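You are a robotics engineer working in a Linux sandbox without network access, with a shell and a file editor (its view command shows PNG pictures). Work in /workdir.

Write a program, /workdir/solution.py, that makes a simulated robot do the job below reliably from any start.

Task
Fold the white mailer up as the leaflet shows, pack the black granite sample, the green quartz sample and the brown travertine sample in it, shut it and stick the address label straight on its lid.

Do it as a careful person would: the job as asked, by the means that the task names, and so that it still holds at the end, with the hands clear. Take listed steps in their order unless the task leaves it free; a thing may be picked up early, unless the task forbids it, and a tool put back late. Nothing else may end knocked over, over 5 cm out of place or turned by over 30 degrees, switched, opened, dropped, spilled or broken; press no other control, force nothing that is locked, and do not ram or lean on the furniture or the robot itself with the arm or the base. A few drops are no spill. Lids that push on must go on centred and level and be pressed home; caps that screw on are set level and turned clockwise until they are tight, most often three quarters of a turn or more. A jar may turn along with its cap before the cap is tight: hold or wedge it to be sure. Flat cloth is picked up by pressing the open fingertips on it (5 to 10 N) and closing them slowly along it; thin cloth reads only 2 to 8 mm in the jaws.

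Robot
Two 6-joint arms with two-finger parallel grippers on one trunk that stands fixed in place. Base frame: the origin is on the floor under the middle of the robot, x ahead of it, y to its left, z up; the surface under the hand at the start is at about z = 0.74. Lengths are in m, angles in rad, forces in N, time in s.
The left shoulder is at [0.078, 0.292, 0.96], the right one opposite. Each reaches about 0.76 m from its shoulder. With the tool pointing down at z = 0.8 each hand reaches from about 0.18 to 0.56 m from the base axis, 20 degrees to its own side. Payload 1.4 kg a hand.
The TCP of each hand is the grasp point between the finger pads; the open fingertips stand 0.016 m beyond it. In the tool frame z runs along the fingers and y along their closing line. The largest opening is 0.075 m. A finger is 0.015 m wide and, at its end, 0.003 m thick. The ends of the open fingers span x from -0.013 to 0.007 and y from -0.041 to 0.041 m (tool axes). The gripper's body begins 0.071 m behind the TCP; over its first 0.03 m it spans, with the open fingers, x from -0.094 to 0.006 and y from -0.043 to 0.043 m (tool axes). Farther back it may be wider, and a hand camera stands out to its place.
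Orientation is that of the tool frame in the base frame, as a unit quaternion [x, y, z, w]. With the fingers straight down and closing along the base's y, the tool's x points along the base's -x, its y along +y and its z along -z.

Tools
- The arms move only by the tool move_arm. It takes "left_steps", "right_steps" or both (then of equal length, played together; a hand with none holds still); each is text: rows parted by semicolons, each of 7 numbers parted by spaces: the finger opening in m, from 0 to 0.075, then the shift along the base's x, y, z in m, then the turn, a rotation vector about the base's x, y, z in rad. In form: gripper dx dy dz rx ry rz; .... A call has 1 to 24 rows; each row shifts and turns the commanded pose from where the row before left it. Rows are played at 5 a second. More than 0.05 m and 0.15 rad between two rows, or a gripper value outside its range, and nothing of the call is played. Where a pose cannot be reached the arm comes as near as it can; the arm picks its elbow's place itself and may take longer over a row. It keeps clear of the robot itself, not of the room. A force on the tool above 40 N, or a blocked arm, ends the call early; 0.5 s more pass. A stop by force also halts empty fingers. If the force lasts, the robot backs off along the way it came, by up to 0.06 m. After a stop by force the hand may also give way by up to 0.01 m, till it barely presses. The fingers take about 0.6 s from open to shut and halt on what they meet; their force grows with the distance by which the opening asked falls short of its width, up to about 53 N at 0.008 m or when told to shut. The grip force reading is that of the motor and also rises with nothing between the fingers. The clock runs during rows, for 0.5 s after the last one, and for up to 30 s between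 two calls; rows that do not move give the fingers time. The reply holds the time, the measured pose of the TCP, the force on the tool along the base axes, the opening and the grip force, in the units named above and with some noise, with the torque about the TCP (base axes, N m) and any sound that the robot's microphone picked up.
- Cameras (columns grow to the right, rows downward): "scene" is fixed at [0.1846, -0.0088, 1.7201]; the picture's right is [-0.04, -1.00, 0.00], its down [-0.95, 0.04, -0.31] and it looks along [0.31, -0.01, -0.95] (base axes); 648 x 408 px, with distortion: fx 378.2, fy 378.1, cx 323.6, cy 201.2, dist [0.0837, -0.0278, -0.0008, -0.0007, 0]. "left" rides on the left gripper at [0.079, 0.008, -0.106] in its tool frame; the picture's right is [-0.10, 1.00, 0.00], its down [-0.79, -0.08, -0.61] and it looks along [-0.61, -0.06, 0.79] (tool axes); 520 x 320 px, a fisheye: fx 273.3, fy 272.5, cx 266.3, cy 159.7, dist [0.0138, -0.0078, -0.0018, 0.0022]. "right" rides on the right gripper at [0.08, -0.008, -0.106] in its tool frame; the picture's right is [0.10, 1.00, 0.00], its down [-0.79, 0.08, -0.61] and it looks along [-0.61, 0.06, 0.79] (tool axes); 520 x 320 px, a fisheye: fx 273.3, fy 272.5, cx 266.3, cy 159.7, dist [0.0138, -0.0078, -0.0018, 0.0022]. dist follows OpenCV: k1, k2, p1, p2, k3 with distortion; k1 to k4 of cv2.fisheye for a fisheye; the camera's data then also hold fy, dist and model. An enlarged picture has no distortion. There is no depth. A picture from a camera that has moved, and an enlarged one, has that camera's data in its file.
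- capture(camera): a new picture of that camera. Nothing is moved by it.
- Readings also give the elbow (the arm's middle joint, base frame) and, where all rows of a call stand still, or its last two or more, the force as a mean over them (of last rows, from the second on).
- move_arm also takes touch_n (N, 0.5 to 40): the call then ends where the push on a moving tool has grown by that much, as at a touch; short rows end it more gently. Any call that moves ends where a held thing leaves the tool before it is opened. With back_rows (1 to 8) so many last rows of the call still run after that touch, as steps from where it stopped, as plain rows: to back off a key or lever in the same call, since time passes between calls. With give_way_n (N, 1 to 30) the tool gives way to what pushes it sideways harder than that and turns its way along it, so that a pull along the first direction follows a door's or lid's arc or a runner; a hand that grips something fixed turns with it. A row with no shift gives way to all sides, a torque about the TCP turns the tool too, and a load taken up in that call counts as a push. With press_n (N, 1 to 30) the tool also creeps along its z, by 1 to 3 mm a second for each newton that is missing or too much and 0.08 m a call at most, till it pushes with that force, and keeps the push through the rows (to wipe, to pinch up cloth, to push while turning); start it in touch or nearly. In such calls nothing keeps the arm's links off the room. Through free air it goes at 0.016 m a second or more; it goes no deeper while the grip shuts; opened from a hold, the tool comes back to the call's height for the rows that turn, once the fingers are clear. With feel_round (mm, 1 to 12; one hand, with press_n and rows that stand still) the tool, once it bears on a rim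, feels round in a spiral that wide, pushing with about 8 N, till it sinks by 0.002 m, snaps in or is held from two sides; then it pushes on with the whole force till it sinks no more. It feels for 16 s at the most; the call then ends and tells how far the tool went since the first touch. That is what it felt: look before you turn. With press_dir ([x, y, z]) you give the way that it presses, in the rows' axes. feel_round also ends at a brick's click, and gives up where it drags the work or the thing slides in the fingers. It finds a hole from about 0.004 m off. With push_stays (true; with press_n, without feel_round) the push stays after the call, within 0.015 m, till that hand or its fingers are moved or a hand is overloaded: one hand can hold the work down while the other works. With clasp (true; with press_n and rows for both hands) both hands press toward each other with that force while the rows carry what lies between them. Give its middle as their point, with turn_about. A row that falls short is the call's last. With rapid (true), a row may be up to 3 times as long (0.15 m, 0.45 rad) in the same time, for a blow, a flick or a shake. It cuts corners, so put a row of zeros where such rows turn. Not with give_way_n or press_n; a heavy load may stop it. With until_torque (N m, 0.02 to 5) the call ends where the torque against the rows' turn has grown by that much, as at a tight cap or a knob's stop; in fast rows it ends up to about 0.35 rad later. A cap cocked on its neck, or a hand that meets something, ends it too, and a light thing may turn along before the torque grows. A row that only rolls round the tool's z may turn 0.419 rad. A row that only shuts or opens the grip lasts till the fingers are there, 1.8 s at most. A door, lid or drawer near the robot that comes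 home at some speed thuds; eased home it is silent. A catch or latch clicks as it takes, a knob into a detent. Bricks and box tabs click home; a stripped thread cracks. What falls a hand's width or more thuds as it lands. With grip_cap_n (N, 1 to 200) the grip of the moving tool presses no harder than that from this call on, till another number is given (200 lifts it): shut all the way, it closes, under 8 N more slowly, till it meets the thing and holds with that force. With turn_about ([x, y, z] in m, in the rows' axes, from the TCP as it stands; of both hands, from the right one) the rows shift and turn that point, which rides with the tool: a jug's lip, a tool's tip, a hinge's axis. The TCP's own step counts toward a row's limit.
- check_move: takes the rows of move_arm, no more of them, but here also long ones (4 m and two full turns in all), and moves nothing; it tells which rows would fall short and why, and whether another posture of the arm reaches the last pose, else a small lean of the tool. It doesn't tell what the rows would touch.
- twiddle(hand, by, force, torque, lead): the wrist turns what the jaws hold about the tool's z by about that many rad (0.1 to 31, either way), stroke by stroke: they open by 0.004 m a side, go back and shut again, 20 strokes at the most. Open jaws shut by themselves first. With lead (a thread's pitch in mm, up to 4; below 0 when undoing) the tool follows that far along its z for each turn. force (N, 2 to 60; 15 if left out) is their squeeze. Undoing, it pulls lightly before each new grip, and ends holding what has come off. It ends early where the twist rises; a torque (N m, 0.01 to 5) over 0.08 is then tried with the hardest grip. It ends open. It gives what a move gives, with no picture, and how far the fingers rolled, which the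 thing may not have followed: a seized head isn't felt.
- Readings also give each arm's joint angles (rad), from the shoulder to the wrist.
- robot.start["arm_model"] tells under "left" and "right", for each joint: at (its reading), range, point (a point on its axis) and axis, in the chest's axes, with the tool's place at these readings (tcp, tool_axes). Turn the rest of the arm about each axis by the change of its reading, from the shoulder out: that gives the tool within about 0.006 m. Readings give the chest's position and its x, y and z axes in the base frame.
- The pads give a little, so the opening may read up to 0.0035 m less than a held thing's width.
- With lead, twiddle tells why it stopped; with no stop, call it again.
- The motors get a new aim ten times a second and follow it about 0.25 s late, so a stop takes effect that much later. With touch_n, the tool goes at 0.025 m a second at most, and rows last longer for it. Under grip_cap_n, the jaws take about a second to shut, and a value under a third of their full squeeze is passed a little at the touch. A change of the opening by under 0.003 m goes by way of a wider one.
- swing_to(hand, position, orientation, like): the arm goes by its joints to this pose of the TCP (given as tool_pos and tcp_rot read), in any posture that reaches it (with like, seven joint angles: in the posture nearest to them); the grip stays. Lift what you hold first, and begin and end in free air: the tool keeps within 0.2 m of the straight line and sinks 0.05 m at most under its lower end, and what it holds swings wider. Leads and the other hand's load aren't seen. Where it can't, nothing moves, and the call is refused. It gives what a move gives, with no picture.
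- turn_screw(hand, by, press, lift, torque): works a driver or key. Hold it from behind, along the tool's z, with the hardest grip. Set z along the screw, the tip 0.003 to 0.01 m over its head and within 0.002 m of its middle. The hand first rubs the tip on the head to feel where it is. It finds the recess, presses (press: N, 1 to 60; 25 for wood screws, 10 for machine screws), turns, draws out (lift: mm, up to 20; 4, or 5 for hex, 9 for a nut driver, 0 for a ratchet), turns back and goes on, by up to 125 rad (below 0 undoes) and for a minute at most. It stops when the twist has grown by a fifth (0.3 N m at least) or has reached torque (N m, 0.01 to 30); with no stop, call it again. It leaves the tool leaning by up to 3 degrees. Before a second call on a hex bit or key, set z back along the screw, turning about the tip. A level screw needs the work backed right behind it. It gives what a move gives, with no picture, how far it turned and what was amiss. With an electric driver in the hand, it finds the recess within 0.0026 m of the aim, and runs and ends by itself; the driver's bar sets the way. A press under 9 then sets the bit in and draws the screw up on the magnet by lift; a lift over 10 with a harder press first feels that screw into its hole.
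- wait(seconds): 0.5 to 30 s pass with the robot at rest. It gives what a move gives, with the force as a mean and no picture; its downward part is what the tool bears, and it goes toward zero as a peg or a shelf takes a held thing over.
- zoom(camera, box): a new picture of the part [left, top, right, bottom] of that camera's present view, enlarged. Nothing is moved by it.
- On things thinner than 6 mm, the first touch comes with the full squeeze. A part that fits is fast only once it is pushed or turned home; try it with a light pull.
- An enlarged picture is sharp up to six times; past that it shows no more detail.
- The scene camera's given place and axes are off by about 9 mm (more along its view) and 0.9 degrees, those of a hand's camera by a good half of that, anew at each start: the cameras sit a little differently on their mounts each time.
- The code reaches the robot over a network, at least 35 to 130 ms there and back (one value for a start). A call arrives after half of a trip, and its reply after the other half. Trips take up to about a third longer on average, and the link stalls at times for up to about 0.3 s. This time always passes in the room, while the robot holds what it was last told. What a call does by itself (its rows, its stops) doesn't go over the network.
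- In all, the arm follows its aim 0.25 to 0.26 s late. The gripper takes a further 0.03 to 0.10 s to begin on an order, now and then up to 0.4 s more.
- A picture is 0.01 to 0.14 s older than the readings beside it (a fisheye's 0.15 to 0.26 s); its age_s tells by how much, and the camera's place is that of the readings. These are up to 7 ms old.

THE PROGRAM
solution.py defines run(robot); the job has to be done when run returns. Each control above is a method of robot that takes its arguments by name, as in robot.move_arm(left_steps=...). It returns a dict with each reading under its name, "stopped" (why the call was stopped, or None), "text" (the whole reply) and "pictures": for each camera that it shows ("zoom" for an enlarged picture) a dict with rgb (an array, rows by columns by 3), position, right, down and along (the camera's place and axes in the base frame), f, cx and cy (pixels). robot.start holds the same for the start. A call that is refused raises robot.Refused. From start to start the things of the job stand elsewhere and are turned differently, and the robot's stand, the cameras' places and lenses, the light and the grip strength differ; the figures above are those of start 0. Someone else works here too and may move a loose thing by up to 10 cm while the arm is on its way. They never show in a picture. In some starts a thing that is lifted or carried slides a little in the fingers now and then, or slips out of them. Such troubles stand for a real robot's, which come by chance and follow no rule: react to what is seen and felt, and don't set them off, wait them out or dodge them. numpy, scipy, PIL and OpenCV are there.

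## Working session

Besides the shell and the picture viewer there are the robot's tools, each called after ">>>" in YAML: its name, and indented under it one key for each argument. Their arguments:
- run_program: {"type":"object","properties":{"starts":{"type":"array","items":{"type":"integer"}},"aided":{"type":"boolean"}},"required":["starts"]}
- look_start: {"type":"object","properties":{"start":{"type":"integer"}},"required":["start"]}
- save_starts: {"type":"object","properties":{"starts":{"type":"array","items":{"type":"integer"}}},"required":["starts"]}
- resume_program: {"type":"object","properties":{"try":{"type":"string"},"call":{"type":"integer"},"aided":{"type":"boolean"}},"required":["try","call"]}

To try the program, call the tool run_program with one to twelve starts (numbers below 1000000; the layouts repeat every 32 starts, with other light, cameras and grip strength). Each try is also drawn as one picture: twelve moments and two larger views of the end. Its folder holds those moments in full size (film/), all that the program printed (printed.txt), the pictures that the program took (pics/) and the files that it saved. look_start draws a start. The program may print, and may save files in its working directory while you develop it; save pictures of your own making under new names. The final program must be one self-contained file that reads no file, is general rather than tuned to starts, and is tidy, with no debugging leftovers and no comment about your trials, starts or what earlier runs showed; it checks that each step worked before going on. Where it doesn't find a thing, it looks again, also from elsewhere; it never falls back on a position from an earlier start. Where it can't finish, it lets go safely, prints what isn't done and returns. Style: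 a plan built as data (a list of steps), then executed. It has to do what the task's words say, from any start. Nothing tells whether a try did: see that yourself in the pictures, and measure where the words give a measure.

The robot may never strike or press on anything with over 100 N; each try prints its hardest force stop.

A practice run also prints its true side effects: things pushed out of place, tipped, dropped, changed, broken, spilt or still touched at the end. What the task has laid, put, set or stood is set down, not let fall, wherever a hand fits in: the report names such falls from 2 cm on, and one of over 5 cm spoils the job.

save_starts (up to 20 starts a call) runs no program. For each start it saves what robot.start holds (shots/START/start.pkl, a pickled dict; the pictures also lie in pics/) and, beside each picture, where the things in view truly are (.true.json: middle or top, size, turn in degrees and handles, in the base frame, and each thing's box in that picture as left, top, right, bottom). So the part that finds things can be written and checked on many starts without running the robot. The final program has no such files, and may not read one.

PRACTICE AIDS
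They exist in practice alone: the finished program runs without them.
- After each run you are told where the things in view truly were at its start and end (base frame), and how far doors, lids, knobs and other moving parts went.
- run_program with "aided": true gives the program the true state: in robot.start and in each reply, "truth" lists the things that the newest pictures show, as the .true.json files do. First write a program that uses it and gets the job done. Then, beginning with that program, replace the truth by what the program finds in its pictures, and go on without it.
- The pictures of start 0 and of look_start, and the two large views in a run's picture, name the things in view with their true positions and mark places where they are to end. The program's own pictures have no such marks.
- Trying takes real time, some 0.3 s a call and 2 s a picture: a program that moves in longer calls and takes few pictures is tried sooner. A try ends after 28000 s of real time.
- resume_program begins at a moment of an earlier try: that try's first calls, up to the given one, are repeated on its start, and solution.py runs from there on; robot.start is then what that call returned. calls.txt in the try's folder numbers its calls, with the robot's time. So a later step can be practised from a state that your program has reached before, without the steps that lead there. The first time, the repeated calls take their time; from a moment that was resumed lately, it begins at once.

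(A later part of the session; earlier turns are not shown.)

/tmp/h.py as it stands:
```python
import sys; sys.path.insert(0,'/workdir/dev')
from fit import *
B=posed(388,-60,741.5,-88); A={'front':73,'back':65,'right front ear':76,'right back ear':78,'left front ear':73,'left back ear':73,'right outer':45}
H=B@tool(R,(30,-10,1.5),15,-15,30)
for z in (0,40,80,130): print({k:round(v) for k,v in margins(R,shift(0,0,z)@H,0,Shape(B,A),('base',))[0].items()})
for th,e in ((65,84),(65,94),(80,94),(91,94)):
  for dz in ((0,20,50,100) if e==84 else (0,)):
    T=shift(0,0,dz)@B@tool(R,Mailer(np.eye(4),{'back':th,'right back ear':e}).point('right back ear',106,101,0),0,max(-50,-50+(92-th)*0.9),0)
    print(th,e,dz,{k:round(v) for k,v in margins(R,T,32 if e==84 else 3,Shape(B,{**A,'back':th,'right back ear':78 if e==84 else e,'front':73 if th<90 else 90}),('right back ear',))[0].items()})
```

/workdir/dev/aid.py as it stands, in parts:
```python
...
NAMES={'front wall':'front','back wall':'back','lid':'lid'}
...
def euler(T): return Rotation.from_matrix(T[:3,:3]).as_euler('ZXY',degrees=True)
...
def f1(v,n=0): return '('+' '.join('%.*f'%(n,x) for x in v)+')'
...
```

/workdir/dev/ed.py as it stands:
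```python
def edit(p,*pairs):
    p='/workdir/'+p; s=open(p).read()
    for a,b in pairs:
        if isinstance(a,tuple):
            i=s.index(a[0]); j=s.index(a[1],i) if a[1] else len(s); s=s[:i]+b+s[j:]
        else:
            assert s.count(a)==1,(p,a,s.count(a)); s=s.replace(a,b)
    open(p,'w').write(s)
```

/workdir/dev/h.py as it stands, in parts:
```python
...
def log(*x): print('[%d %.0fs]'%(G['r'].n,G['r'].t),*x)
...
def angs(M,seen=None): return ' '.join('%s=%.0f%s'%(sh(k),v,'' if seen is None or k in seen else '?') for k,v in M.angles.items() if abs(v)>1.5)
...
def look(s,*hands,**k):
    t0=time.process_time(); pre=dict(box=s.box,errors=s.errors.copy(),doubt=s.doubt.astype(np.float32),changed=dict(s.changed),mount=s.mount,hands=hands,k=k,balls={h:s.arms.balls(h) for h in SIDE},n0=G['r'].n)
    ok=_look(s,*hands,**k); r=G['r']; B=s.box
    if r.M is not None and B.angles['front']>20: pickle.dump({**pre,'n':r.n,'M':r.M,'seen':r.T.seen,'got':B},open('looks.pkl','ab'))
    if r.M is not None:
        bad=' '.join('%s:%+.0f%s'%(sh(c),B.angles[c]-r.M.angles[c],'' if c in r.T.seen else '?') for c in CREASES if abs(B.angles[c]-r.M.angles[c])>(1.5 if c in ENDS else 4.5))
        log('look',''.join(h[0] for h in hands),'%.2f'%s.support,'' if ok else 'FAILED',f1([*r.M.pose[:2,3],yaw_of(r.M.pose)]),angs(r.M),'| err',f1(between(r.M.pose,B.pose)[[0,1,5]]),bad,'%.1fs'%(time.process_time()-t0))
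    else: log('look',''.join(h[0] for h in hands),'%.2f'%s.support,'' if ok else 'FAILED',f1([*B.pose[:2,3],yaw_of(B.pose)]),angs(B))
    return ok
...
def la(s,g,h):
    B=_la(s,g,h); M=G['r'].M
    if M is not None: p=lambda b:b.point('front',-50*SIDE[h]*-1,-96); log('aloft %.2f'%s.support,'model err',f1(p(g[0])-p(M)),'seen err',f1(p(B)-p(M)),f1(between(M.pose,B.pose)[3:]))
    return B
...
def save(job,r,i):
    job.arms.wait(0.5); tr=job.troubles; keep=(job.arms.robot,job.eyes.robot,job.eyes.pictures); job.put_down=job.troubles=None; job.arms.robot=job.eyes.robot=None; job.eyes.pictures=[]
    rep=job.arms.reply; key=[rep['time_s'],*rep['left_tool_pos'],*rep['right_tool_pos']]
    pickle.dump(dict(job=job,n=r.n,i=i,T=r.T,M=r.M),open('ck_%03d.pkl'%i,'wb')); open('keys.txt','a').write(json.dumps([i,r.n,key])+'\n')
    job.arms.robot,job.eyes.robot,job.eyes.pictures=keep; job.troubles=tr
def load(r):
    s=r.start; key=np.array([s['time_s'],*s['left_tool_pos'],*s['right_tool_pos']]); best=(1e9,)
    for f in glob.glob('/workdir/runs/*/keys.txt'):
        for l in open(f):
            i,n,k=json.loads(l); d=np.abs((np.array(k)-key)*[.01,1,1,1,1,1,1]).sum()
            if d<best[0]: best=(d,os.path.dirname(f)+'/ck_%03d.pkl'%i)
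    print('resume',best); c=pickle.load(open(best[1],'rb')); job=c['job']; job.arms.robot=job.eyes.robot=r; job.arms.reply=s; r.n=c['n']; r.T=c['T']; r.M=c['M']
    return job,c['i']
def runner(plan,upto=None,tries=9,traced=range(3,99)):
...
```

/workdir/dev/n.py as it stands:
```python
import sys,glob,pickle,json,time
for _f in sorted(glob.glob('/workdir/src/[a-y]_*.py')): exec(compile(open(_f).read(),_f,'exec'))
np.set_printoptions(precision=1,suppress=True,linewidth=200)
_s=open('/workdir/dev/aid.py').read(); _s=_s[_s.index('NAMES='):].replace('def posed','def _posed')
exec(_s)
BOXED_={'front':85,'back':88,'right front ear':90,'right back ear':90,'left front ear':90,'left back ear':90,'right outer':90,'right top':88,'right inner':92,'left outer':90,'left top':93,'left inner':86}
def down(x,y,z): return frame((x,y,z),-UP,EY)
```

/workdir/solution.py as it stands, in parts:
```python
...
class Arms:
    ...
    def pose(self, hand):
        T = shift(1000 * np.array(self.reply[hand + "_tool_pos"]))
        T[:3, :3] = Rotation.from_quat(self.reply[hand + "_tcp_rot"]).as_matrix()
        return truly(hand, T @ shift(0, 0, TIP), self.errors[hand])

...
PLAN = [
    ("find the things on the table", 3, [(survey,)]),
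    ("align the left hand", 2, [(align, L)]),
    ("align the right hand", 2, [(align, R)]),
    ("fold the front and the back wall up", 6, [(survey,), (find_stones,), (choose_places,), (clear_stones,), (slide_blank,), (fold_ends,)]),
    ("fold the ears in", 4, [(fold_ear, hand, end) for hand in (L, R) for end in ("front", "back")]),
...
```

```bash
cd /workdir/dev; cat > build_dev.sh <<'E'
#!/bin/bash
cd /workdir
{ cat <<'H'
import sys,types
class _M(types.ModuleType):
    def __getattr__(s,k):
        try: return _G[k]
        except KeyError: raise AttributeError(k)
_G=globals(); __name__='n'; sys.modules['n']=sys.modules['h']=_M('n')
H
cat src/[a-y]_*.py; echo; echo "import sys,glob,pickle,json,time,os,traceback"; sed -n '/^NAMES=/,/^class Dev/p' dev/aid.py | grep -v '^class Dev' | grep -v '^def posed'; sed -n '4,$p' dev/h.py; echo "run=runner(PLAN)"; } > solution.py
E
python3 - <<'E'
from ed import edit
edit('dev/h.py',("""    pickle.dump(dict(job=job,n=r.n,i=i,T=r.T,M=r.M),open('ck_%03d.pkl'%i,'wb')); open('keys.txt','a').write(json.dumps([i,r.n,key])+'\\n')
""","""    try: pickle.dump(dict(job=job,n=r.n,i=i,T=r.T,M=r.M),open('ck_%03d.pkl'%i,'wb')); open('keys.txt','a').write(json.dumps([i,r.n,key])+'\\n')
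    except Exception as e: print('no checkpoint',e)
"""),
("if r.M is not None and B.angles['front']>20: pickle.dump({**pre,'n':r.n,'M':r.M,'seen':r.T.seen,'got':B},open('looks.pkl','ab'))","if B.angles['front']>20: pickle.dump({**pre,'n':r.n,'M':r.M,'seen':getattr(r.T,'seen',None),'got':B},open('looks.pkl','ab'))"),
("    if M is not None: p=lambda","    if M is None: log('aloft %.2f'%s.support,f1(B.pose[:3,3]),f1(euler(B.pose)),angs(B))\n    else: p=lambda"))
E
./build_dev.sh; mkdir -p /tmp/t && cd /tmp/t && python3 - <<'E'
import runpy,pickle,sys,numpy as np
g=runpy.run_path('/workdir/solution.py')
c=pickle.load(open('/workdir/runs/102_start49/ck_070.pkl','rb')); job=c['job']; print(type(job),job.table.low)
class Rb:
    Refused=RuntimeError; start={'time_s':0}
    def wait(s,seconds): return job.arms.reply
r=g['Counted'](Rb()); g['G']['r']=r; g['G']['job']=job; job.arms.robot=r
g['save'](job,r,70); print(pickle.load(open('ck_070.pkl','rb')).keys())
g['hand']('left'); g['truth']()
for n in job.table.stones:
    e,h,y,gr,w=g['stone_hold'](job,n,g['ANY_WAY']); T=job.table.stones[n]@g['turn'](g['UP'],y)@gr
    print(n,T[:3,3].round(),g['aloft'](job,h,n,T)[:3,3].round(),job.table.low.round(),job.table.high.round())
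E
grep -n "r\.M\|\.things\.get\|T\.things" /workdir/dev/h.py | cut -c1-170
```

```text
<class 'n.Job'> [ 229. -453.]
dict_keys(['job', 'n', 'i', 'T', 'M'])
[1 586s]     L (401 0 751) d (0 -0 -0 0 0 -0) F (-5 3 19) g8.4
[1 586s]   T  (388 -80 742) (-89 0 0) front=87 LO=90 LT=82 LI=98 LBE=90 LFE=90 RT=87 RI=92 RFE=90
green quartz sample [548. 213. 740.] [543. 155. 812.] [ 229. -453.] [937. 267.]
brown travertine sample [627. 120. 740.] [621. 137. 807.] [ 229. -453.] [937. 267.]
black granite sample [285. 205. 740.] [338. 148. 807.] [ 229. -453.] [937. 267.]
21:    if r.M is not None: log('  T',tag,f1(r.M.pose[:3,3]),f1(euler(r.M.pose)),angs(r.M,r.T.seen))
28:    if B.angles['front']>20: pickle.dump({**pre,'n':r.n,'M':r.M,'seen':getattr(r.T,'seen',None),'got':B},open('looks.pkl','ab'))
29:    if r.M is not None:
30:        bad=' '.join('%s:%+.0f%s'%(sh(c),B.angles[c]-r.M.angles[c],'' if c in r.T.seen else '?') for c in CREASES if abs(B.angles[c]-r.M.angles[c])>(1.5 if c in ENDS e
31:        log('look',''.join(h[0] for h in hands),'%.2f'%s.support,'' if ok else 'FAILED',f1([*r.M.pose[:2,3],yaw_of(r.M.pose)]),angs(r.M),'| err',f1(between(r.M.pose,B.
44:    ok=_see(s,name,cam); t=G['r'].T.things.get(name); P=s.stones[name]
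49:    a=_lt(s,P); t=G['r'].T.things.get('address label')
54:    o=_ln(s,P); t=G['r'].T.things.get('address label')
72:                t=G['r'].T.things.get('address label')
81:    try: pickle.dump(dict(job=job,n=r.n,i=i,T=r.T,M=r.M),open('ck_%03d.pkl'%i,'wb')); open('keys.txt','a').write(json.dumps([i,r.n,key])+'\n')
90:    print('resume',best); c=pickle.load(open(best[1],'rb')); job=c['job']; job.arms.robot=job.eyes.robot=r; job.arms.reply=s; r.n=c['n']; r.T=c['T']; r.M=c['M']
98:            if 'truth' in r.start: r.M=r.T(r.start)
119:        for n,t in r.T.things.items():
120:            if ('sample' in n or n=='address label') and 'goal' not in n and r.M is not None: log(n,f1(apply(inverse(r.M.pose),1000*np.array(t['centre']))),wrap(t['ya
```

>>> run_program:
  starts: [53,60,61,62,63,160,161,162,163,164,165,166]

```text
start 53: the program ran to its end; ended at 1036 s after 643 calls; force stops 1, the hardest at 41 N; side effects: none; picture: runs/104_start53/film.png
truly, at the start (base frame, m): white mailer middle [0.364, 0.072, 0.741], turned -107.0 degrees; black granite sample middle [0.421, 0.36, 0.748], turned -171.0 degrees; white mailer inside top [0.368, 0.071, 0.743], turned -107.0 degrees; green quartz sample middle [0.577, 0.276, 0.748], turned 5.0 degrees; brown travertine sample middle [0.531, 0.36, 0.748], turned 132.0 degrees; address label middle [0.491, -0.204, 0.8], turned -75.0 degrees; white mailer right front ear middle [0.248, -0.002, 0.741], turned to -0.0 degrees (shut 90.0, open 0.0); white mailer right outer wall middle [0.33, -0.044, 0.741], turned to -0.0 degrees (shut 90.0, open 0.0); white mailer right wall top middle [0.318, -0.083, 0.741], turned to 0.0 degrees (shut 90.0, open 0.0); white mailer right inner wall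 middle [0.307, -0.122, 0.741], turned to 0.0 degrees (shut 90.0, open 0.0); white mailer front wall middle [0.277, 0.098, 0.741], turned to -0.0 degrees (shut 90.0, open 0.0); white mailer right back ear middle [0.421, -0.053, 0.741], turned to 0.0 degrees (shut 90.0, open 0.0); white mailer left front ear middle [0.307, 0.197, 0.741], turned to -0.0 degrees (shut 90.0, open 0.0); white mailer left inner wall middle [0.421, 0.266, 0.741], turned to 0.0 degrees (shut 90.0, open 0.0); white mailer left wall top middle [0.41, 0.227, 0.741], turned to 0.0 degrees (shut 90.0, open 0.0); white mailer left outer wall middle [0.398, 0.188, 0.741], turned to -0.0 degrees (shut 90.0, open 0.0)
truly, at the end (base frame, m): white mailer middle [0.447, 0.063, 0.741], turned -83.0 degrees; address label middle [0.443, 0.045, 0.815], turned -83.0 degrees; white mailer left wall top middle [0.438, 0.143, 0.817], turned to 88.3 degrees (shut 90.0, open 0.0); white mailer left front ear middle [0.404, 0.139, 0.78], turned to 89.4 degrees (shut 90.0, open 0.0); white mailer left outer wall middle [0.437, 0.146, 0.779], turned to 89.6 degrees (shut 90.0, open 0.0); white mailer left inner wall middle [0.438, 0.139, 0.78], turned to 91.1 degrees (shut 90.0, open 0.0); white mailer left lid wing middle [0.446, 0.136, 0.786], turned to 89.2 degrees (shut 90.0, open 0.0); white mailer left back ear middle [0.469, 0.147, 0.779], turned to 89.5 degrees (shut 90.0, open 0.0); label feeder middle [0.525, -0.195, 0.77], turned -75.0 degrees; white mailer lid middle [0.452, 0.064, 0.814], turned to 95.2 degrees (shut 90.0, open 0.0); white mailer front wall middle [0.39, 0.057, 0.778], turned to 84.0 degrees (shut 90.0, open 0.0); white mailer tuck flap middle [0.399, 0.058, 0.778], turned to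 84.0 degrees (shut 90.0, open 0.0)
truly, parts that move: white mailer right front ear turns from 90 (shut) to 0 (open) degrees: -0 at the start, -0 to 134.5 on the way, 89.4 at the end; white mailer right outer wall turns from 90 (shut) to 0 (open) degrees: -0 at the start, -8.8 to 90.8 on the way, 89.6 at the end; white mailer right wall top turns from 90 (shut) to 0 (open) degrees: 0 at the start, -4.3 to 98.3 on the way, 83.5 at the end; white mailer right inner wall turns from 90 (shut) to 0 (open) degrees: 0 at the start, -3.8 to 111.3 on the way, 95.9 at the end; white mailer front wall turns from 90 (shut) to 0 (open) degrees: -0 at the start, -0.2 to 131.9 on the way, 84 at the end; white mailer right back ear turns from 90 (shut) to 0 (open) degrees: 0 at the start, 0 to 135.9 on the way, 89.5 at the end; white mailer left front ear turns from 90 (shut) to 0 (open) degrees: -0 at the start, -0 to 156.8 on the way, 89.4 at the end; white mailer left inner wall turns from 90 (shut) to 0 (open) degrees: 0 at the start, -20.2 to 111.9 on the way, 91.1 at the end

start 60: the program ran to its end; ended at 1146 s after 781 calls; force stops 1, the hardest at 43 N; side effects: none; picture: runs/104_start60/film.png
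truly, at the start (base frame, m): white mailer middle [0.385, 0.193, 0.741], turned -112.0 degrees; black granite sample middle [0.386, 0.409, 0.748], turned 166.0 degrees; white mailer inside top [0.389, 0.191, 0.743], turned -112.0 degrees; green quartz sample middle [0.696, 0.296, 0.748], turned -140.0 degrees; brown travertine sample middle [0.572, 0.369, 0.748], turned 71.0 degrees; address label middle [0.557, -0.079, 0.8], turned -99.0 degrees; white mailer right inner wall middle [0.309, 0.006, 0.741], turned to 0.0 degrees (shut 90.0, open 0.0); white mailer right wall top middle [0.324, 0.043, 0.741], turned to 0.0 degrees (shut 90.0, open 0.0); white mailer right outer wall middle [0.339, 0.081, 0.741], turned to -0.0 degrees (shut 90.0, open 0.0); white mailer left front ear middle [0.341, 0.323, 0.741], turned to -0.0 degrees (shut 90.0, open 0.0); white mailer front wall middle [0.3, 0.227, 0.741], turned to -0.0 degrees (shut 90.0, open 0.0); white mailer right front ear middle [0.262, 0.13, 0.741], turned to -0.0 degrees (shut 90.0, open 0.0); white mailer right back ear middle [0.429, 0.062, 0.741], turned to 0.0 degrees (shut 90.0, open 0.0); white mailer left outer wall middle [0.43, 0.305, 0.741], turned to -0.0 degrees (shut 90.0, open 0.0); white mailer left wall top middle [0.446, 0.343, 0.741], turned to 0.0 degrees (shut 90.0, open 0.0); white mailer left inner wall middle [0.461, 0.38, 0.741], turned to 0.0 degrees (shut 90.0, open 0.0)
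truly, at the end (base frame, m): white mailer middle [0.434, -0.176, 0.741], turned -87.0 degrees; address label middle [0.431, -0.195, 0.816], turned -88.0 degrees; white mailer right wall top middle [0.439, -0.256, 0.817], turned to 88.9 degrees (shut 90.0, open 0.0); white mailer right front ear middle [0.405, -0.258, 0.78], turned to 89.4 degrees (shut 90.0, open 0.0); white mailer right outer wall middle [0.439, -0.259, 0.779], turned to 89.6 degrees (shut 90.0, open 0.0); white mailer right inner wall middle [0.438, -0.252, 0.78], turned to 90.9 degrees (shut 90.0, open 0.0); white mailer right lid wing middle [0.442, -0.248, 0.786], turned to 88.9 degrees (shut 90.0, open 0.0); white mailer right back ear middle [0.468, -0.254, 0.778], turned to 89.5 degrees (shut 90.0, open 0.0); white mailer front wall middle [0.376, -0.179, 0.778], turned to 83.6 degrees (shut 90.0, open 0.0); white mailer tuck flap middle [0.383, -0.179, 0.778], turned to 87.0 degrees (shut 90.0, open 0.0); white mailer lid middle [0.436, -0.176, 0.814], turned to 92.4 degrees (shut 90.0, open 0.0); white mailer back wall middle [0.488, -0.173, 0.779], turned to 90.1 degrees (shut 90.0, open 0.0); white mailer left wall top middle [0.43, -0.096, 0.817], turned to 89.8 degrees (shut 90.0, open 0.0); white mailer left front ear middle [0.396, -0.098, 0.78], turned to 89.5 degrees (shut 90.0, open 0.0); white mailer left lid wing middle [0.434, -0.103, 0.786], turned to 88.5 degrees (shut 90.0, open 0.0); white mailer left inner wall middle [0.43, -0.099, 0.78], turned to 90.4 degrees (shut 90.0, open 0.0)
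truly, parts that move: white mailer right inner wall turns from 90 (shut) to 0 (open) degrees: 0 at the start, -11.8 to 110.6 on the way, 90.9 at the end; white mailer right wall top turns from 90 (shut) to 0 (open) degrees: 0 at the start, -11.3 to 93.1 on the way, 88.9 at the end; white mailer right outer wall turns from 90 (shut) to 0 (open) degrees: -0 at the start, -7.1 to 92.3 on the way, 89.6 at the end; white mailer left front ear turns from 90 (shut) to 0 (open) degrees: -0 at the start, -0 to 156.1 on the way, 89.5 at the end; white mailer front wall turns from 90 (shut) to 0 (open) degrees: -0 at the start, -0 to 131.2 on the way, 83.6 at the end; white mailer right front ear turns from 90 (shut) to 0 (open) degrees: -0 at the start, -0 to 140.4 on the way, 89.4 at the end; white mailer right back ear turns from 90 (shut) to 0 (open) degrees: 0 at the start, -1.6 to 140 on the way, 89.5 at the end; white mailer left outer wall turns from 90 (shut) to 0 (open) degrees: -0 at the start, -0.1 to 90.4 on the way, 89.7 at the end

start 61: the program ran to its end; ended at 1011 s after 634 calls; force stops 0; side effects: none; picture: runs/104_start61/film.png
truly, at the start (base frame, m): white mailer middle [0.366, -0.07, 0.741], turned -107.0 degrees; black granite sample middle [0.393, 0.277, 0.748], turned -57.0 degrees; white mailer inside top [0.37, -0.071, 0.743], turned -107.0 degrees; green quartz sample middle [0.542, 0.203, 0.748], turned -90.0 degrees; brown travertine sample middle [0.321, 0.186, 0.748], turned -4.0 degrees; address label middle [0.628, -0.259, 0.8], turned -76.0 degrees; white mailer left inner wall middle [0.425, 0.123, 0.741], turned to 0.0 degrees (shut 90.0, open 0.0); white mailer left wall top middle [0.413, 0.085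, 0.741], turned to 0.0 degrees (shut 90.0, open 0.0); white mailer left outer wall middle [0.401, 0.046, 0.741], turned to -0.0 degrees (shut 90.0, open 0.0); white mailer left front ear middle [0.31, 0.056, 0.741], turned to -0.0 degrees (shut 90.0, open 0.0); white mailer left back ear middle [0.482, 0.003, 0.741], turned to 0.0 degrees (shut 90.0, open 0.0); white mailer right inner wall middle [0.307, -0.263, 0.741], turned to 0.0 degrees (shut 90.0, open 0.0); white mailer right wall top middle [0.319, -0.225, 0.741], turned to 0.0 degrees (shut 90.0, open 0.0); white mailer front wall middle [0.279, -0.044, 0.741], turned to -0.0 degrees (shut 90.0, open 0.0); white mailer left lid wing middle [0.568, -0.027, 0.741], turned to 0.0 degrees (shut 90.0, open 0.0); white mailer right outer wall middle [0.33, -0.186, 0.741], turned to -0.0 degrees (shut 90.0, open 0.0)
truly, at the end (base frame, m): white mailer middle [0.436, -0.07, 0.741], turned -96.0 degrees; address label middle [0.431, -0.088, 0.815], turned -96.0 degrees; white mailer right wall top middle [0.428, -0.15, 0.817], turned to 88.8 degrees (shut 90.0, open 0.0); white mailer right front ear middle [0.394, -0.146, 0.78], turned to 89.4 degrees (shut 90.0, open 0.0); white mailer right outer wall middle [0.428, -0.153, 0.779], turned to 89.6 degrees (shut 90.0, open 0.0); white mailer right inner wall middle [0.428, -0.146, 0.78], turned to 90.7 degrees (shut 90.0, open 0.0); white mailer right lid wing middle [0.437, -0.143, 0.786], turned to 89.2 degrees (shut 90.0, open 0.0); white mailer right back ear middle [0.46, -0.153, 0.779], turned to 89.4 degrees (shut 90.0, open 0.0); white mailer front wall middle [0.378, -0.064, 0.778], turned to 84.2 degrees (shut 90.0, open 0.0); white mailer tuck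 flap middle [0.388, -0.065, 0.778], turned to 82.7 degrees (shut 90.0, open 0.0); white mailer lid middle [0.442, -0.07, 0.814], turned to 96.4 degrees (shut 90.0, open 0.0)
truly, parts that move: white mailer left inner wall turns from 90 (shut) to 0 (open) degrees: 0 at the start, -11.5 to 110.9 on the way, 87.9 at the end; white mailer left wall top turns from 90 (shut) to 0 (open) degrees: 0 at the start, -11 to 94.5 on the way, 91.6 at the end; white mailer left outer wall turns from 90 (shut) to 0 (open) degrees: -0 at the start, -10.5 to 90.3 on the way, 89.6 at the end; white mailer left front ear turns from 90 (shut) to 0 (open) degrees: -0 at the start, -0 to 155.6 on the way, 89.4 at the end; white mailer left back ear turns from 90 (shut) to 0 (open) degrees: 0 at the start, 0 to 149.7 on the way, 89.5 at the end; white mailer right inner wall turns from 90 (shut) to 0 (open) degrees: 0 at the start, 0 to 111.4 on the way, 90.7 at the end; white mailer right wall top turns from 90 (shut) to 0 (open) degrees: 0 at the start, 0 to 98.3 on the way, 88.8 at the end; white mailer front wall turns from 90 (shut) to 0 (open) degrees: -0 at the start, -0 to 132.6 on the way, 84.2 at the end

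start 62: the program ran to its end; ended at 959 s after 594 calls; force stops 0; side effects: none; picture: runs/104_start62/film.png
truly, at the start (base frame, m): white mailer middle [0.399, 0.052, 0.741], turned -92.0 degrees; black granite sample middle [0.28, 0.251, 0.748], turned -154.0 degrees; white mailer inside top [0.403, 0.052, 0.743], turned -92.0 degrees; green quartz sample middle [0.508, 0.278, 0.748], turned 76.0 degrees; brown travertine sample middle [0.608, 0.272, 0.748], turned 36.0 degrees; address label middle [0.502, -0.247, 0.8], turned -104.0 degrees; white mailer right front ear middle [0.305, -0.048, 0.741], turned to -0.0 degrees (shut 90.0, open 0.0); white mailer left front ear middle [0.313, 0.16, 0.741], turned to -0.0 degrees (shut 90.0, open 0.0); white mailer left inner wall middle [0.407, 0.254, 0.741], turned to 0.0 degrees (shut 90.0, open 0.0); white mailer left wall top middle [0.405, 0.214, 0.741], turned to 0.0 degrees (shut 90.0, open 0.0); white mailer left outer wall middle [0.404, 0.173, 0.741], turned to -0.0 degrees (shut 90.0, open 0.0); white mailer front wall middle [0.308, 0.056, 0.741], turned to -0.0 degrees (shut 90.0, open 0.0); white mailer right outer wall middle [0.394, -0.068, 0.741], turned to -0.0 degrees (shut 90.0, open 0.0); white mailer right wall top middle [0.393, -0.109, 0.741], turned to 0.0 degrees (shut 90.0, open 0.0); white mailer right inner wall middle [0.391, -0.149, 0.741], turned to 0.0 degrees (shut 90.0, open 0.0); white mailer left back ear middle [0.493, 0.153, 0.741], turned to 0.0 degrees (shut 90.0, open 0.0)
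truly, at the end (base frame, m): white mailer middle [0.431, 0.07, 0.741], turned -91.0 degrees; address label middle [0.429, 0.048, 0.815], turned -90.0 degrees; white mailer left wall top middle [0.432, 0.15, 0.817], turned to 89.1 degrees (shut 90.0, open 0.0); white mailer left front ear middle [0.399, 0.15, 0.78], turned to 89.4 degrees (shut 90.0, open 0.0); white mailer left outer wall middle [0.432, 0.153, 0.779], turned to 89.6 degrees (shut 90.0, open 0.0); label feeder middle [0.537, -0.255, 0.77], turned -104.0 degrees; white mailer left inner wall middle [0.432, 0.146, 0.78], turned to 90.4 degrees (shut 90.0, open 0.0); white mailer left lid wing middle [0.441, 0.142, 0.786], turned to 89.2 degrees (shut 90.0, open 0.0); white mailer left back ear middle [0.465, 0.149, 0.779], turned to 89.4 degrees (shut 90.0, open 0.0); white mailer front wall middle [0.373, 0.07, 0.778], turned to 83.8 degrees (shut 90.0, open 0.0); white mailer tuck flap middle [0.383, 0.07, 0.778], turned to 82.7 degrees (shut 90.0, open 0.0); white mailer lid middle [0.438, 0.069, 0.814], turned to 96.4 degrees (shut 90.0, open 0.0)
truly, parts that move: white mailer right front ear turns from 90 (shut) to 0 (open) degrees: -0 at the start, -0 to 140.6 on the way, 89.4 at the end; white mailer left front ear turns from 90 (shut) to 0 (open) degrees: -0 at the start, -5.6 to 157.4 on the way, 89.4 at the end; white mailer left inner wall turns from 90 (shut) to 0 (open) degrees: 0 at the start, -12.9 to 111.1 on the way, 90.4 at the end; white mailer left wall top turns from 90 (shut) to 0 (open) degrees: 0 at the start, -12.2 to 93.1 on the way, 89.1 at the end; white mailer left outer wall turns from 90 (shut) to 0 (open) degrees: -0 at the start, -6.7 to 90.3 on the way, 89.6 at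 the end; white mailer front wall turns from 90 (shut) to 0 (open) degrees: -0 at the start, -0 to 130.4 on the way, 83.8 at the end; white mailer right outer wall turns from 90 (shut) to 0 (open) degrees: -0 at the start, -0.3 to 91.3 on the way, 89.6 at the end; white mailer right wall top turns from 90 (shut) to 0 (open) degrees: 0 at the start, 0 to 98.1 on the way, 82.8 at the end

start 63: the program ran to its end; ended at 1107 s after 673 calls; force stops 0; side effects: none; picture: runs/104_start63/film.png
truly, at the start (base frame, m): white mailer middle [0.3, 0.015, 0.741], turned -109.0 degrees; black granite sample middle [0.253, 0.299, 0.748], turned -130.0 degrees; white mailer inside top [0.304, 0.014, 0.743], turned -109.0 degrees; green quartz sample middle [0.39, 0.301, 0.748], turned 169.0 degrees; brown travertine sample middle [0.522, 0.282, 0.748], turned -87.0 degrees; address label middle [0.428, -0.255, 0.8], turned -100.0 degrees; white mailer right outer wall middle [0.261, -0.099, 0.741], turned to -0.0 degrees (shut 90.0, open 0.0); white mailer left inner wall middle [0.365, 0.206, 0.741], turned to 0.0 degrees (shut 90.0, open 0.0); white mailer left wall top middle [0.352, 0.168, 0.741], turned to 0.0 degrees (shut 90.0, open 0.0); white mailer right front ear middle [0.181, -0.054, 0.741], turned to -0.0 degrees (shut 90.0, open 0.0); white mailer right wall top middle [0.248, -0.138, 0.741], turned to 0.0 degrees (shut 90.0, open 0.0); white mailer left outer wall middle [0.339, 0.13, 0.741], turned to -0.0 degrees (shut 90.0, open 0.0); white mailer right back ear middle [0.352, -0.112, 0.741], turned to 0.0 degrees (shut 90.0, open 0.0); white mailer front wall middle [0.214, 0.045, 0.741], turned to -0.0 degrees (shut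 90.0, open 0.0); white mailer left front ear middle [0.248, 0.143, 0.741], turned to -0.0 degrees (shut 90.0, open 0.0); white mailer back wall middle [0.387, -0.014, 0.741], turned to -0.0 degrees (shut 90.0, open 0.0)
truly, at the end (base frame, m): white mailer middle [0.438, 0.065, 0.741], turned -85.0 degrees; address label middle [0.437, 0.045, 0.816], turned -84.0 degrees; label feeder middle [0.463, -0.261, 0.77], turned -101.0 degrees; white mailer left wall top middle [0.431, 0.145, 0.817], turned to 88.5 degrees (shut 90.0, open 0.0); white mailer left front ear middle [0.397, 0.141, 0.78], turned to 89.4 degrees (shut 90.0, open 0.0); white mailer left outer wall middle [0.431, 0.148, 0.779], turned to 89.6 degrees (shut 90.0, open 0.0); white mailer left inner wall middle [0.431, 0.141, 0.78], turned to 90.9 degrees (shut 90.0, open 0.0); white mailer left lid wing middle [0.442, 0.138, 0.786], turned to 89.2 degrees (shut 90.0, open 0.0); white mailer left back ear middle [0.464, 0.148, 0.78], turned to 89.4 degrees (shut 90.0, open 0.0); white mailer front wall middle [0.381, 0.059, 0.778], turned to 84.0 degrees (shut 90.0, open 0.0); white mailer tuck flap middle [0.391, 0.06, 0.778], turned to 81.4 degrees (shut 90.0, open 0.0); white mailer lid middle [0.447, 0.065, 0.814], turned to 97.6 degrees (shut 90.0, open 0.0)
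truly, parts that move: white mailer right outer wall turns from 90 (shut) to 0 (open) degrees: -0 at the start, -6.9 to 91.6 on the way, 89.6 at the end; white mailer left inner wall turns from 90 (shut) to 0 (open) degrees: 0 at the start, 0 to 110.6 on the way, 90.9 at the end; white mailer left wall top turns from 90 (shut) to 0 (open) degrees: 0 at the start, 0 to 93.8 on the way, 88.5 at the end; white mailer right front ear turns from 90 (shut) to 0 (open) degrees: -0 at the start, -0 to 136.4 on the way, 89.4 at the end; white mailer right wall top turns from 90 (shut) to 0 (open) degrees: 0 at the start, -11.5 to 98.9 on the way, 84.6 at the end; white mailer left outer wall turns from 90 (shut) to 0 (open) degrees: -0 at the start, -0.9 to 90.4 on the way, 89.6 at the end; white mailer right back ear turns from 90 (shut) to 0 (open) degrees: 0 at the start, -1.4 to 136.9 on the way, 89.4 at the end; white mailer front wall turns from 90 (shut) to 0 (open) degrees: -0 at the start, -0 to 131.1 on the way, 84 at the end

start 160: the program ran to its end; ended at 888 s after 599 calls; force stops 0; side effects: none; picture: runs/104_start160/film.png
truly, at the start (base frame, m): white mailer middle [0.411, -0.019, 0.741], turned -103.0 degrees; black granite sample middle [0.384, 0.251, 0.748], turned 6.0 degrees; white mailer inside top [0.415, -0.02, 0.743], turned -103.0 degrees; green quartz sample middle [0.552, 0.275, 0.748], turned 57.0 degrees; brown travertine sample middle [0.618, 0.159, 0.748], turned -125.0 degrees; address label middle [0.633, -0.259, 0.8], turned -121.0 degrees; white mailer left front ear middle [0.346, 0.102, 0.741], turned to -0.0 degrees (shut 90.0, open 0.0); white mailer left inner wall middle [0.455, 0.178,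 0.741], turned to 0.0 degrees (shut 90.0, open 0.0); white mailer left wall top middle [0.447, 0.139, 0.741], turned to 0.0 degrees (shut 90.0, open 0.0); white mailer right front ear middle [0.301, -0.101, 0.741], turned to -0.0 degrees (shut 90.0, open 0.0); white mailer left outer wall middle [0.438, 0.099, 0.741], turned to -0.0 degrees (shut 90.0, open 0.0); white mailer right outer wall middle [0.385, -0.137, 0.741], turned to -0.0 degrees (shut 90.0, open 0.0); white mailer right wall top middle [0.376, -0.177, 0.741], turned to 0.0 degrees (shut 90.0, open 0.0); white mailer right inner wall middle [0.368, -0.216, 0.741], turned to 0.0 degrees (shut 90.0, open 0.0); white mailer front wall middle [0.322, 0.001, 0.741], turned to -0.0 degrees (shut 90.0, open 0.0); white mailer right back ear middle [0.477, -0.14, 0.741], turned to 0.0 degrees (shut 90.0, open 0.0)
truly, at the end (base frame, m): white mailer middle [0.404, -0.075, 0.741], turned -95.0 degrees; black granite sample middle [0.384, 0.251, 0.748], turned 6.0 degrees; white mailer inside top [0.408, -0.075, 0.743], turned -95.0 degrees; green quartz sample middle [0.552, 0.275, 0.748], turned 57.0 degrees; brown travertine sample middle [0.618, 0.159, 0.748], turned -125.0 degrees; address label middle [0.633, -0.259, 0.8], turned -121.0 degrees; white mailer right inner wall middle [0.388, -0.244, 0.822], turned to 1.0 degrees (shut 90.0, open 0.0); white mailer right wall top middle [0.391, -0.216, 0.794], turned to 2.7 degrees (shut 90.0, open 0.0); white mailer right outer wall middle [0.394, -0.186, 0.766], turned to 41.5 degrees (shut 90.0, open 0.0); white mailer right front ear middle [0.358, -0.155, 0.782], turned to 79.9 degrees (shut 90.0, open 0.0); white mailer right lid wing middle [0.492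, -0.183, 0.86], turned to -0.9 degrees (shut 90.0, open 0.0); white mailer right back ear middle [0.44, -0.161, 0.784], turned to 82.8 degrees (shut 90.0, open 0.0); white mailer left inner wall middle [0.422, 0.127, 0.743], turned to 0.4 degrees (shut 90.0, open 0.0); white mailer front wall middle [0.342, -0.069, 0.778], turned to 77.5 degrees (shut 90.0, open 0.0); white mailer lid middle [0.501, -0.083, 0.861], turned to -0.7 degrees (shut 90.0, open 0.0); white mailer tuck flap middle [0.53, -0.086, 0.942], turned to 0.8 degrees (shut 90.0, open 0.0)
truly, parts that move: white mailer left front ear turns from 90 (shut) to 0 (open) degrees: -0 at the start, -0 to 135.3 on the way, 67.9 at the end; white mailer left inner wall turns from 90 (shut) to 0 (open) degrees: 0 at the start, 0 to 1.3 on the way, 0.4 at the end; white mailer left wall top turns from 90 (shut) to 0 (open) degrees: 0 at the start, 0 to 1.3 on the way, 0.4 at the end; white mailer right front ear turns from 90 (shut) to 0 (open) degrees: -0 at the start, -1.1 to 135.9 on the way, 79.9 at the end; white mailer left outer wall turns from 90 (shut) to 0 (open) degrees: -0 at the start, -0 to 0.7 on the way, 0.2 at the end; white mailer right outer wall turns from 90 (shut) to 0 (open) degrees: -0 at the start, -6.7 to 91.1 on the way, 41.5 at the end; white mailer right wall top turns from 90 (shut) to 0 (open) degrees: 0 at the start, -11.3 to 14.8 on the way, 2.7 at the end; white mailer right inner wall turns from 90 (shut) to 0 (open) degrees: 0 at the start, -11.8 to 14.7 on the way, 1 at the end

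start 161: the program ran to its end; ended at 992 s after 625 calls; force stops 0; side effects: none; picture: runs/104_start161/film.png
truly, at the start (base frame, m): white mailer middle [0.44, -0.08, 0.741], turned -91.0 degrees; black granite sample middle [0.38, 0.201, 0.748], turned -114.0 degrees; white mailer inside top [0.444, -0.08, 0.743], turned -91.0 degrees; green quartz sample middle [0.598, 0.092, 0.748], turned 153.0 degrees; brown travertine sample middle [0.731, 0.086, 0.748], turned -79.0 degrees; address label middle [0.581, -0.359, 0.8], turned -109.0 degrees; white mailer right front ear middle [0.348, -0.182, 0.741], turned to -0.0 degrees (shut 90.0, open 0.0); white mailer front wall middle [0.349, -0.078, 0.741], turned to -0.0 degrees (shut 90.0, open 0.0); white mailer right outer wall middle [0.438, -0.201, 0.741], turned to -0.0 degrees (shut 90.0, open 0.0); white mailer left front ear middle [0.352, 0.026, 0.741], turned to -0.0 degrees (shut 90.0, open 0.0); white mailer right wall top middle [0.437, -0.242, 0.741], turned to 0.0 degrees (shut 90.0, open 0.0); white mailer right inner wall middle [0.436, -0.282, 0.741], turned to 0.0 degrees (shut 90.0, open 0.0); white mailer left outer wall middle [0.442, 0.041, 0.741], turned to -0.0 degrees (shut 90.0, open 0.0); white mailer right back ear middle [0.528, -0.186, 0.741], turned to 0.0 degrees (shut 90.0, open 0.0); white mailer back wall middle [0.532, -0.082, 0.741], turned to -0.0 degrees (shut 90.0, open 0.0); white mailer left wall top middle [0.443, 0.082, 0.741], turned to 0.0 degrees (shut 90.0, open 0.0)
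truly, at the end (base frame, m): white mailer middle [0.448, -0.064, 0.741], turned -97.0 degrees; address label middle [0.442, -0.083, 0.816], turned -97.0 degrees; white mailer right wall top middle [0.438, -0.144, 0.817], turned to 89.0 degrees (shut 90.0, open 0.0); white mailer right front ear middle [0.405, -0.14, 0.78], turned to 89.4 degrees (shut 90.0, open 0.0); white mailer right outer wall middle [0.438, -0.147, 0.779], turned to 89.6 degrees (shut 90.0, open 0.0); white mailer right inner wall middle [0.439, -0.14, 0.78], turned to 90.6 degrees (shut 90.0, open 0.0); label feeder middle [0.614, -0.371, 0.77], turned -109.0 degrees; white mailer right lid wing middle [0.448, -0.137, 0.786], turned to 89.1 degrees (shut 90.0, open 0.0); white mailer right back ear middle [0.47, -0.148, 0.779], turned to 89.4 degrees (shut 90.0, open 0.0); white mailer front wall middle [0.39, -0.057, 0.778], turned to 84.0 degrees (shut 90.0, open 0.0); white mailer lid middle [0.455, -0.065, 0.814], turned to 96.4 degrees (shut 90.0, open 0.0); white mailer tuck flap middle [0.4, -0.058, 0.778], turned to 82.7 degrees (shut 90.0, open 0.0)
truly, parts that move: white mailer right front ear turns from 90 (shut) to 0 (open) degrees: -0 at the start, -0 to 136.6 on the way, 89.4 at the end; white mailer front wall turns from 90 (shut) to 0 (open) degrees: -0 at the start, -0 to 132.8 on the way, 84 at the end; white mailer right outer wall turns from 90 (shut) to 0 (open) degrees: -0 at the start, -0.1 to 91.2 on the way, 89.6 at the end; white mailer left front ear turns from 90 (shut) to 0 (open) degrees: -0 at the start, -0 to 156.6 on the way, 89.4 at the end; white mailer right wall top turns from 90 (shut) to 0 (open) degrees: 0 at the start, 0 to 98.1 on the way, 89 at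 the end; white mailer right inner wall turns from 90 (shut) to 0 (open) degrees: 0 at the start, 0 to 110.2 on the way, 90.6 at the end; white mailer left outer wall turns from 90 (shut) to 0 (open) degrees: -0 at the start, -6.7 to 90.3 on the way, 89.6 at the end; white mailer right back ear turns from 90 (shut) to 0 (open) degrees: 0 at the start, 0 to 138.4 on the way, 89.4 at the end

start 162: the program ran to its end; ended at 708 s after 409 calls; force stops 0; side effects: none; picture: runs/104_start162/film.png
truly, at the start (base frame, m): white mailer middle [0.311, 0.075, 0.741], turned -110.0 degrees; black granite sample middle [0.271, 0.342, 0.748], turned -167.0 degrees; white mailer inside top [0.315, 0.074, 0.743], turned -110.0 degrees; green quartz sample middle [0.495, 0.332, 0.748], turned -171.0 degrees; brown travertine sample middle [0.365, 0.357, 0.748], turned 14.0 degrees; address label middle [0.493, -0.184, 0.8], turned -110.0 degrees; white mailer right outer wall middle [0.27, -0.038, 0.741], turned to -0.0 degrees (shut 90.0, open 0.0); white mailer right wall top middle [0.256, -0.077, 0.741], turned to 0.0 degrees (shut 90.0, open 0.0); white mailer right front ear middle [0.191, 0.009, 0.741], turned to -0.0 degrees (shut 90.0, open 0.0); white mailer left inner wall middle [0.381, 0.265, 0.741], turned to 0.0 degrees (shut 90.0, open 0.0); white mailer left wall top middle [0.367, 0.227, 0.741], turned to 0.0 degrees (shut 90.0, open 0.0); white mailer left front ear middle [0.263, 0.204, 0.741], turned to -0.0 degrees (shut 90.0, open 0.0); white mailer right back ear middle [0.36, -0.053, 0.741], turned to 0.0 degrees (shut 90.0, open 0.0); white mailer front wall middle [0.226, 0.107, 0.741], turned to -0.0 degrees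 (shut 90.0, open 0.0); white mailer left outer wall middle [0.353, 0.189, 0.741], turned to -0.0 degrees (shut 90.0, open 0.0); white mailer right inner wall middle [0.242, -0.114, 0.741], turned to 0.0 degrees (shut 90.0, open 0.0)
truly, at the end (base frame, m): white mailer middle [0.379, -0.18, 0.743], turned -101.0 degrees; black granite sample middle [0.271, 0.342, 0.748], turned -167.0 degrees; white mailer inside top [0.383, -0.18, 0.744], turned -101.0 degrees; green quartz sample middle [0.495, 0.332, 0.748], turned -171.0 degrees; brown travertine sample middle [0.365, 0.357, 0.748], turned 14.0 degrees; white mailer right inner wall middle [0.34, -0.378, 0.736], turned to -1.1 degrees (shut 90.0, open 0.0); white mailer right wall top middle [0.348, -0.338, 0.74], turned to -1.2 degrees (shut 90.0, open 0.0); white mailer right front ear middle [0.321, -0.255, 0.785], turned to 77.6 degrees (shut 90.0, open 0.0); white mailer right lid wing middle [0.464, -0.297, 0.858], turned to 1.1 degrees (shut 90.0, open 0.0); white mailer right outer wall middle [0.356, -0.298, 0.742], turned to -3.1 degrees (shut 90.0, open 0.0); white mailer right back ear middle [0.41, -0.27, 0.786], turned to 82.0 degrees (shut 90.0, open 0.0); white mailer front wall middle [0.315, -0.167, 0.778], turned to 72.0 degrees (shut 90.0, open 0.0); white mailer lid middle [0.484, -0.199, 0.858], turned to -0.0 degrees (shut 90.0, open 0.0); white mailer tuck flap middle [0.519, -0.205, 0.937], turned to 0.9 degrees (shut 90.0, open 0.0); white mailer back wall middle [0.447, -0.193, 0.777], turned to 65.8 degrees (shut 90.0, open 0.0); label feeder middle [0.526, -0.196, 0.77], turned -110.0 degrees
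truly, parts that move: white mailer right outer wall turns from 90 (shut) to 0 (open) degrees: -0 at the start, -22.4 to 2.3 on the way, -3.1 at the end; white mailer right wall top turns from 90 (shut) to 0 (open) degrees: 0 at the start, -7.2 to 11 on the way, -1.2 at the end; white mailer right front ear turns from 90 (shut) to 0 (open) degrees: -0 at the start, -0 to 131.9 on the way, 77.6 at the end; white mailer left inner wall turns from 90 (shut) to 0 (open) degrees: 0 at the start, -17.6 to 11.5 on the way, 0.7 at the end; white mailer left wall top turns from 90 (shut) to 0 (open) degrees: 0 at the start, -14.5 to 11.3 on the way, 0.6 at the end; white mailer left front ear turns from 90 (shut) to 0 (open) degrees: -0 at the start, -0 to 134.7 on the way, 63.9 at the end; white mailer right back ear turns from 90 (shut) to 0 (open) degrees: 0 at the start, 0 to 140 on the way, 82 at the end; white mailer front wall turns from 90 (shut) to 0 (open) degrees: -0 at the start, -0 to 132.2 on the way, 72 at the end

start 163: the program ran to its end; ended at 990 s after 626 calls; force stops 0; side effects: none; picture: runs/104_start163/film.png
truly, at the start (base frame, m): white mailer middle [0.435, -0.004, 0.741], turned -99.0 degrees; black granite sample middle [0.332, 0.168, 0.748], turned -64.0 degrees; white mailer inside top [0.439, -0.004, 0.743], turned -99.0 degrees; green quartz sample middle [0.453, 0.278, 0.748], turned -31.0 degrees; brown travertine sample middle [0.586, 0.218, 0.748], turned 39.0 degrees; address label middle [0.581, -0.343, 0.8], turned -77.0 degrees; white mailer right front ear middle [0.33, -0.092, 0.741], turned to -0.0 degrees (shut 90.0, open 0.0); white mailer right outer wall middle [0.416, -0.123, 0.741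], turned to -0.0 degrees (shut 90.0, open 0.0); white mailer front wall middle [0.345, 0.011, 0.741], turned to -0.0 degrees (shut 90.0, open 0.0); white mailer right wall top middle [0.409, -0.163, 0.741], turned to 0.0 degrees (shut 90.0, open 0.0); white mailer left inner wall middle [0.467, 0.196, 0.741], turned to 0.0 degrees (shut 90.0, open 0.0); white mailer left front ear middle [0.362, 0.113, 0.741], turned to -0.0 degrees (shut 90.0, open 0.0); white mailer left wall top middle [0.46, 0.156, 0.741], turned to 0.0 degrees (shut 90.0, open 0.0); white mailer right inner wall middle [0.403, -0.203, 0.741], turned to 0.0 degrees (shut 90.0, open 0.0); white mailer left outer wall middle [0.454, 0.116, 0.741], turned to -0.0 degrees (shut 90.0, open 0.0); white mailer right back ear middle [0.507, -0.121, 0.741], turned to 0.0 degrees (shut 90.0, open 0.0)
truly, at the end (base frame, m): white mailer middle [0.438, -0.059, 0.741], turned -91.0 degrees; address label middle [0.436, -0.078, 0.815], turned -90.0 degrees; white mailer right wall top middle [0.437, -0.139, 0.817], turned to 87.4 degrees (shut 90.0, open 0.0); white mailer right front ear middle [0.405, -0.139, 0.779], turned to 89.4 degrees (shut 90.0, open 0.0); white mailer right outer wall middle [0.437, -0.142, 0.779], turned to 89.6 degrees (shut 90.0, open 0.0); white mailer right inner wall middle [0.437, -0.135, 0.78], turned to 92.0 degrees (shut 90.0, open 0.0); white mailer right lid wing middle [0.447, -0.131, 0.786], turned to 89.2 degrees (shut 90.0, open 0.0); label feeder middle [0.616, -0.335, 0.77], turned -76.0 degrees; white mailer right back ear middle [0.47, -0.139, 0.779], turned to 89.4 degrees (shut 90.0, open 0.0); white mailer front wall middle [0.381, -0.058, 0.779], turned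 to 85.5 degrees (shut 90.0, open 0.0); white mailer tuck flap middle [0.39, -0.058, 0.778], turned to 82.1 degrees (shut 90.0, open 0.0); white mailer lid middle [0.446, -0.059, 0.814], turned to 97.0 degrees (shut 90.0, open 0.0)
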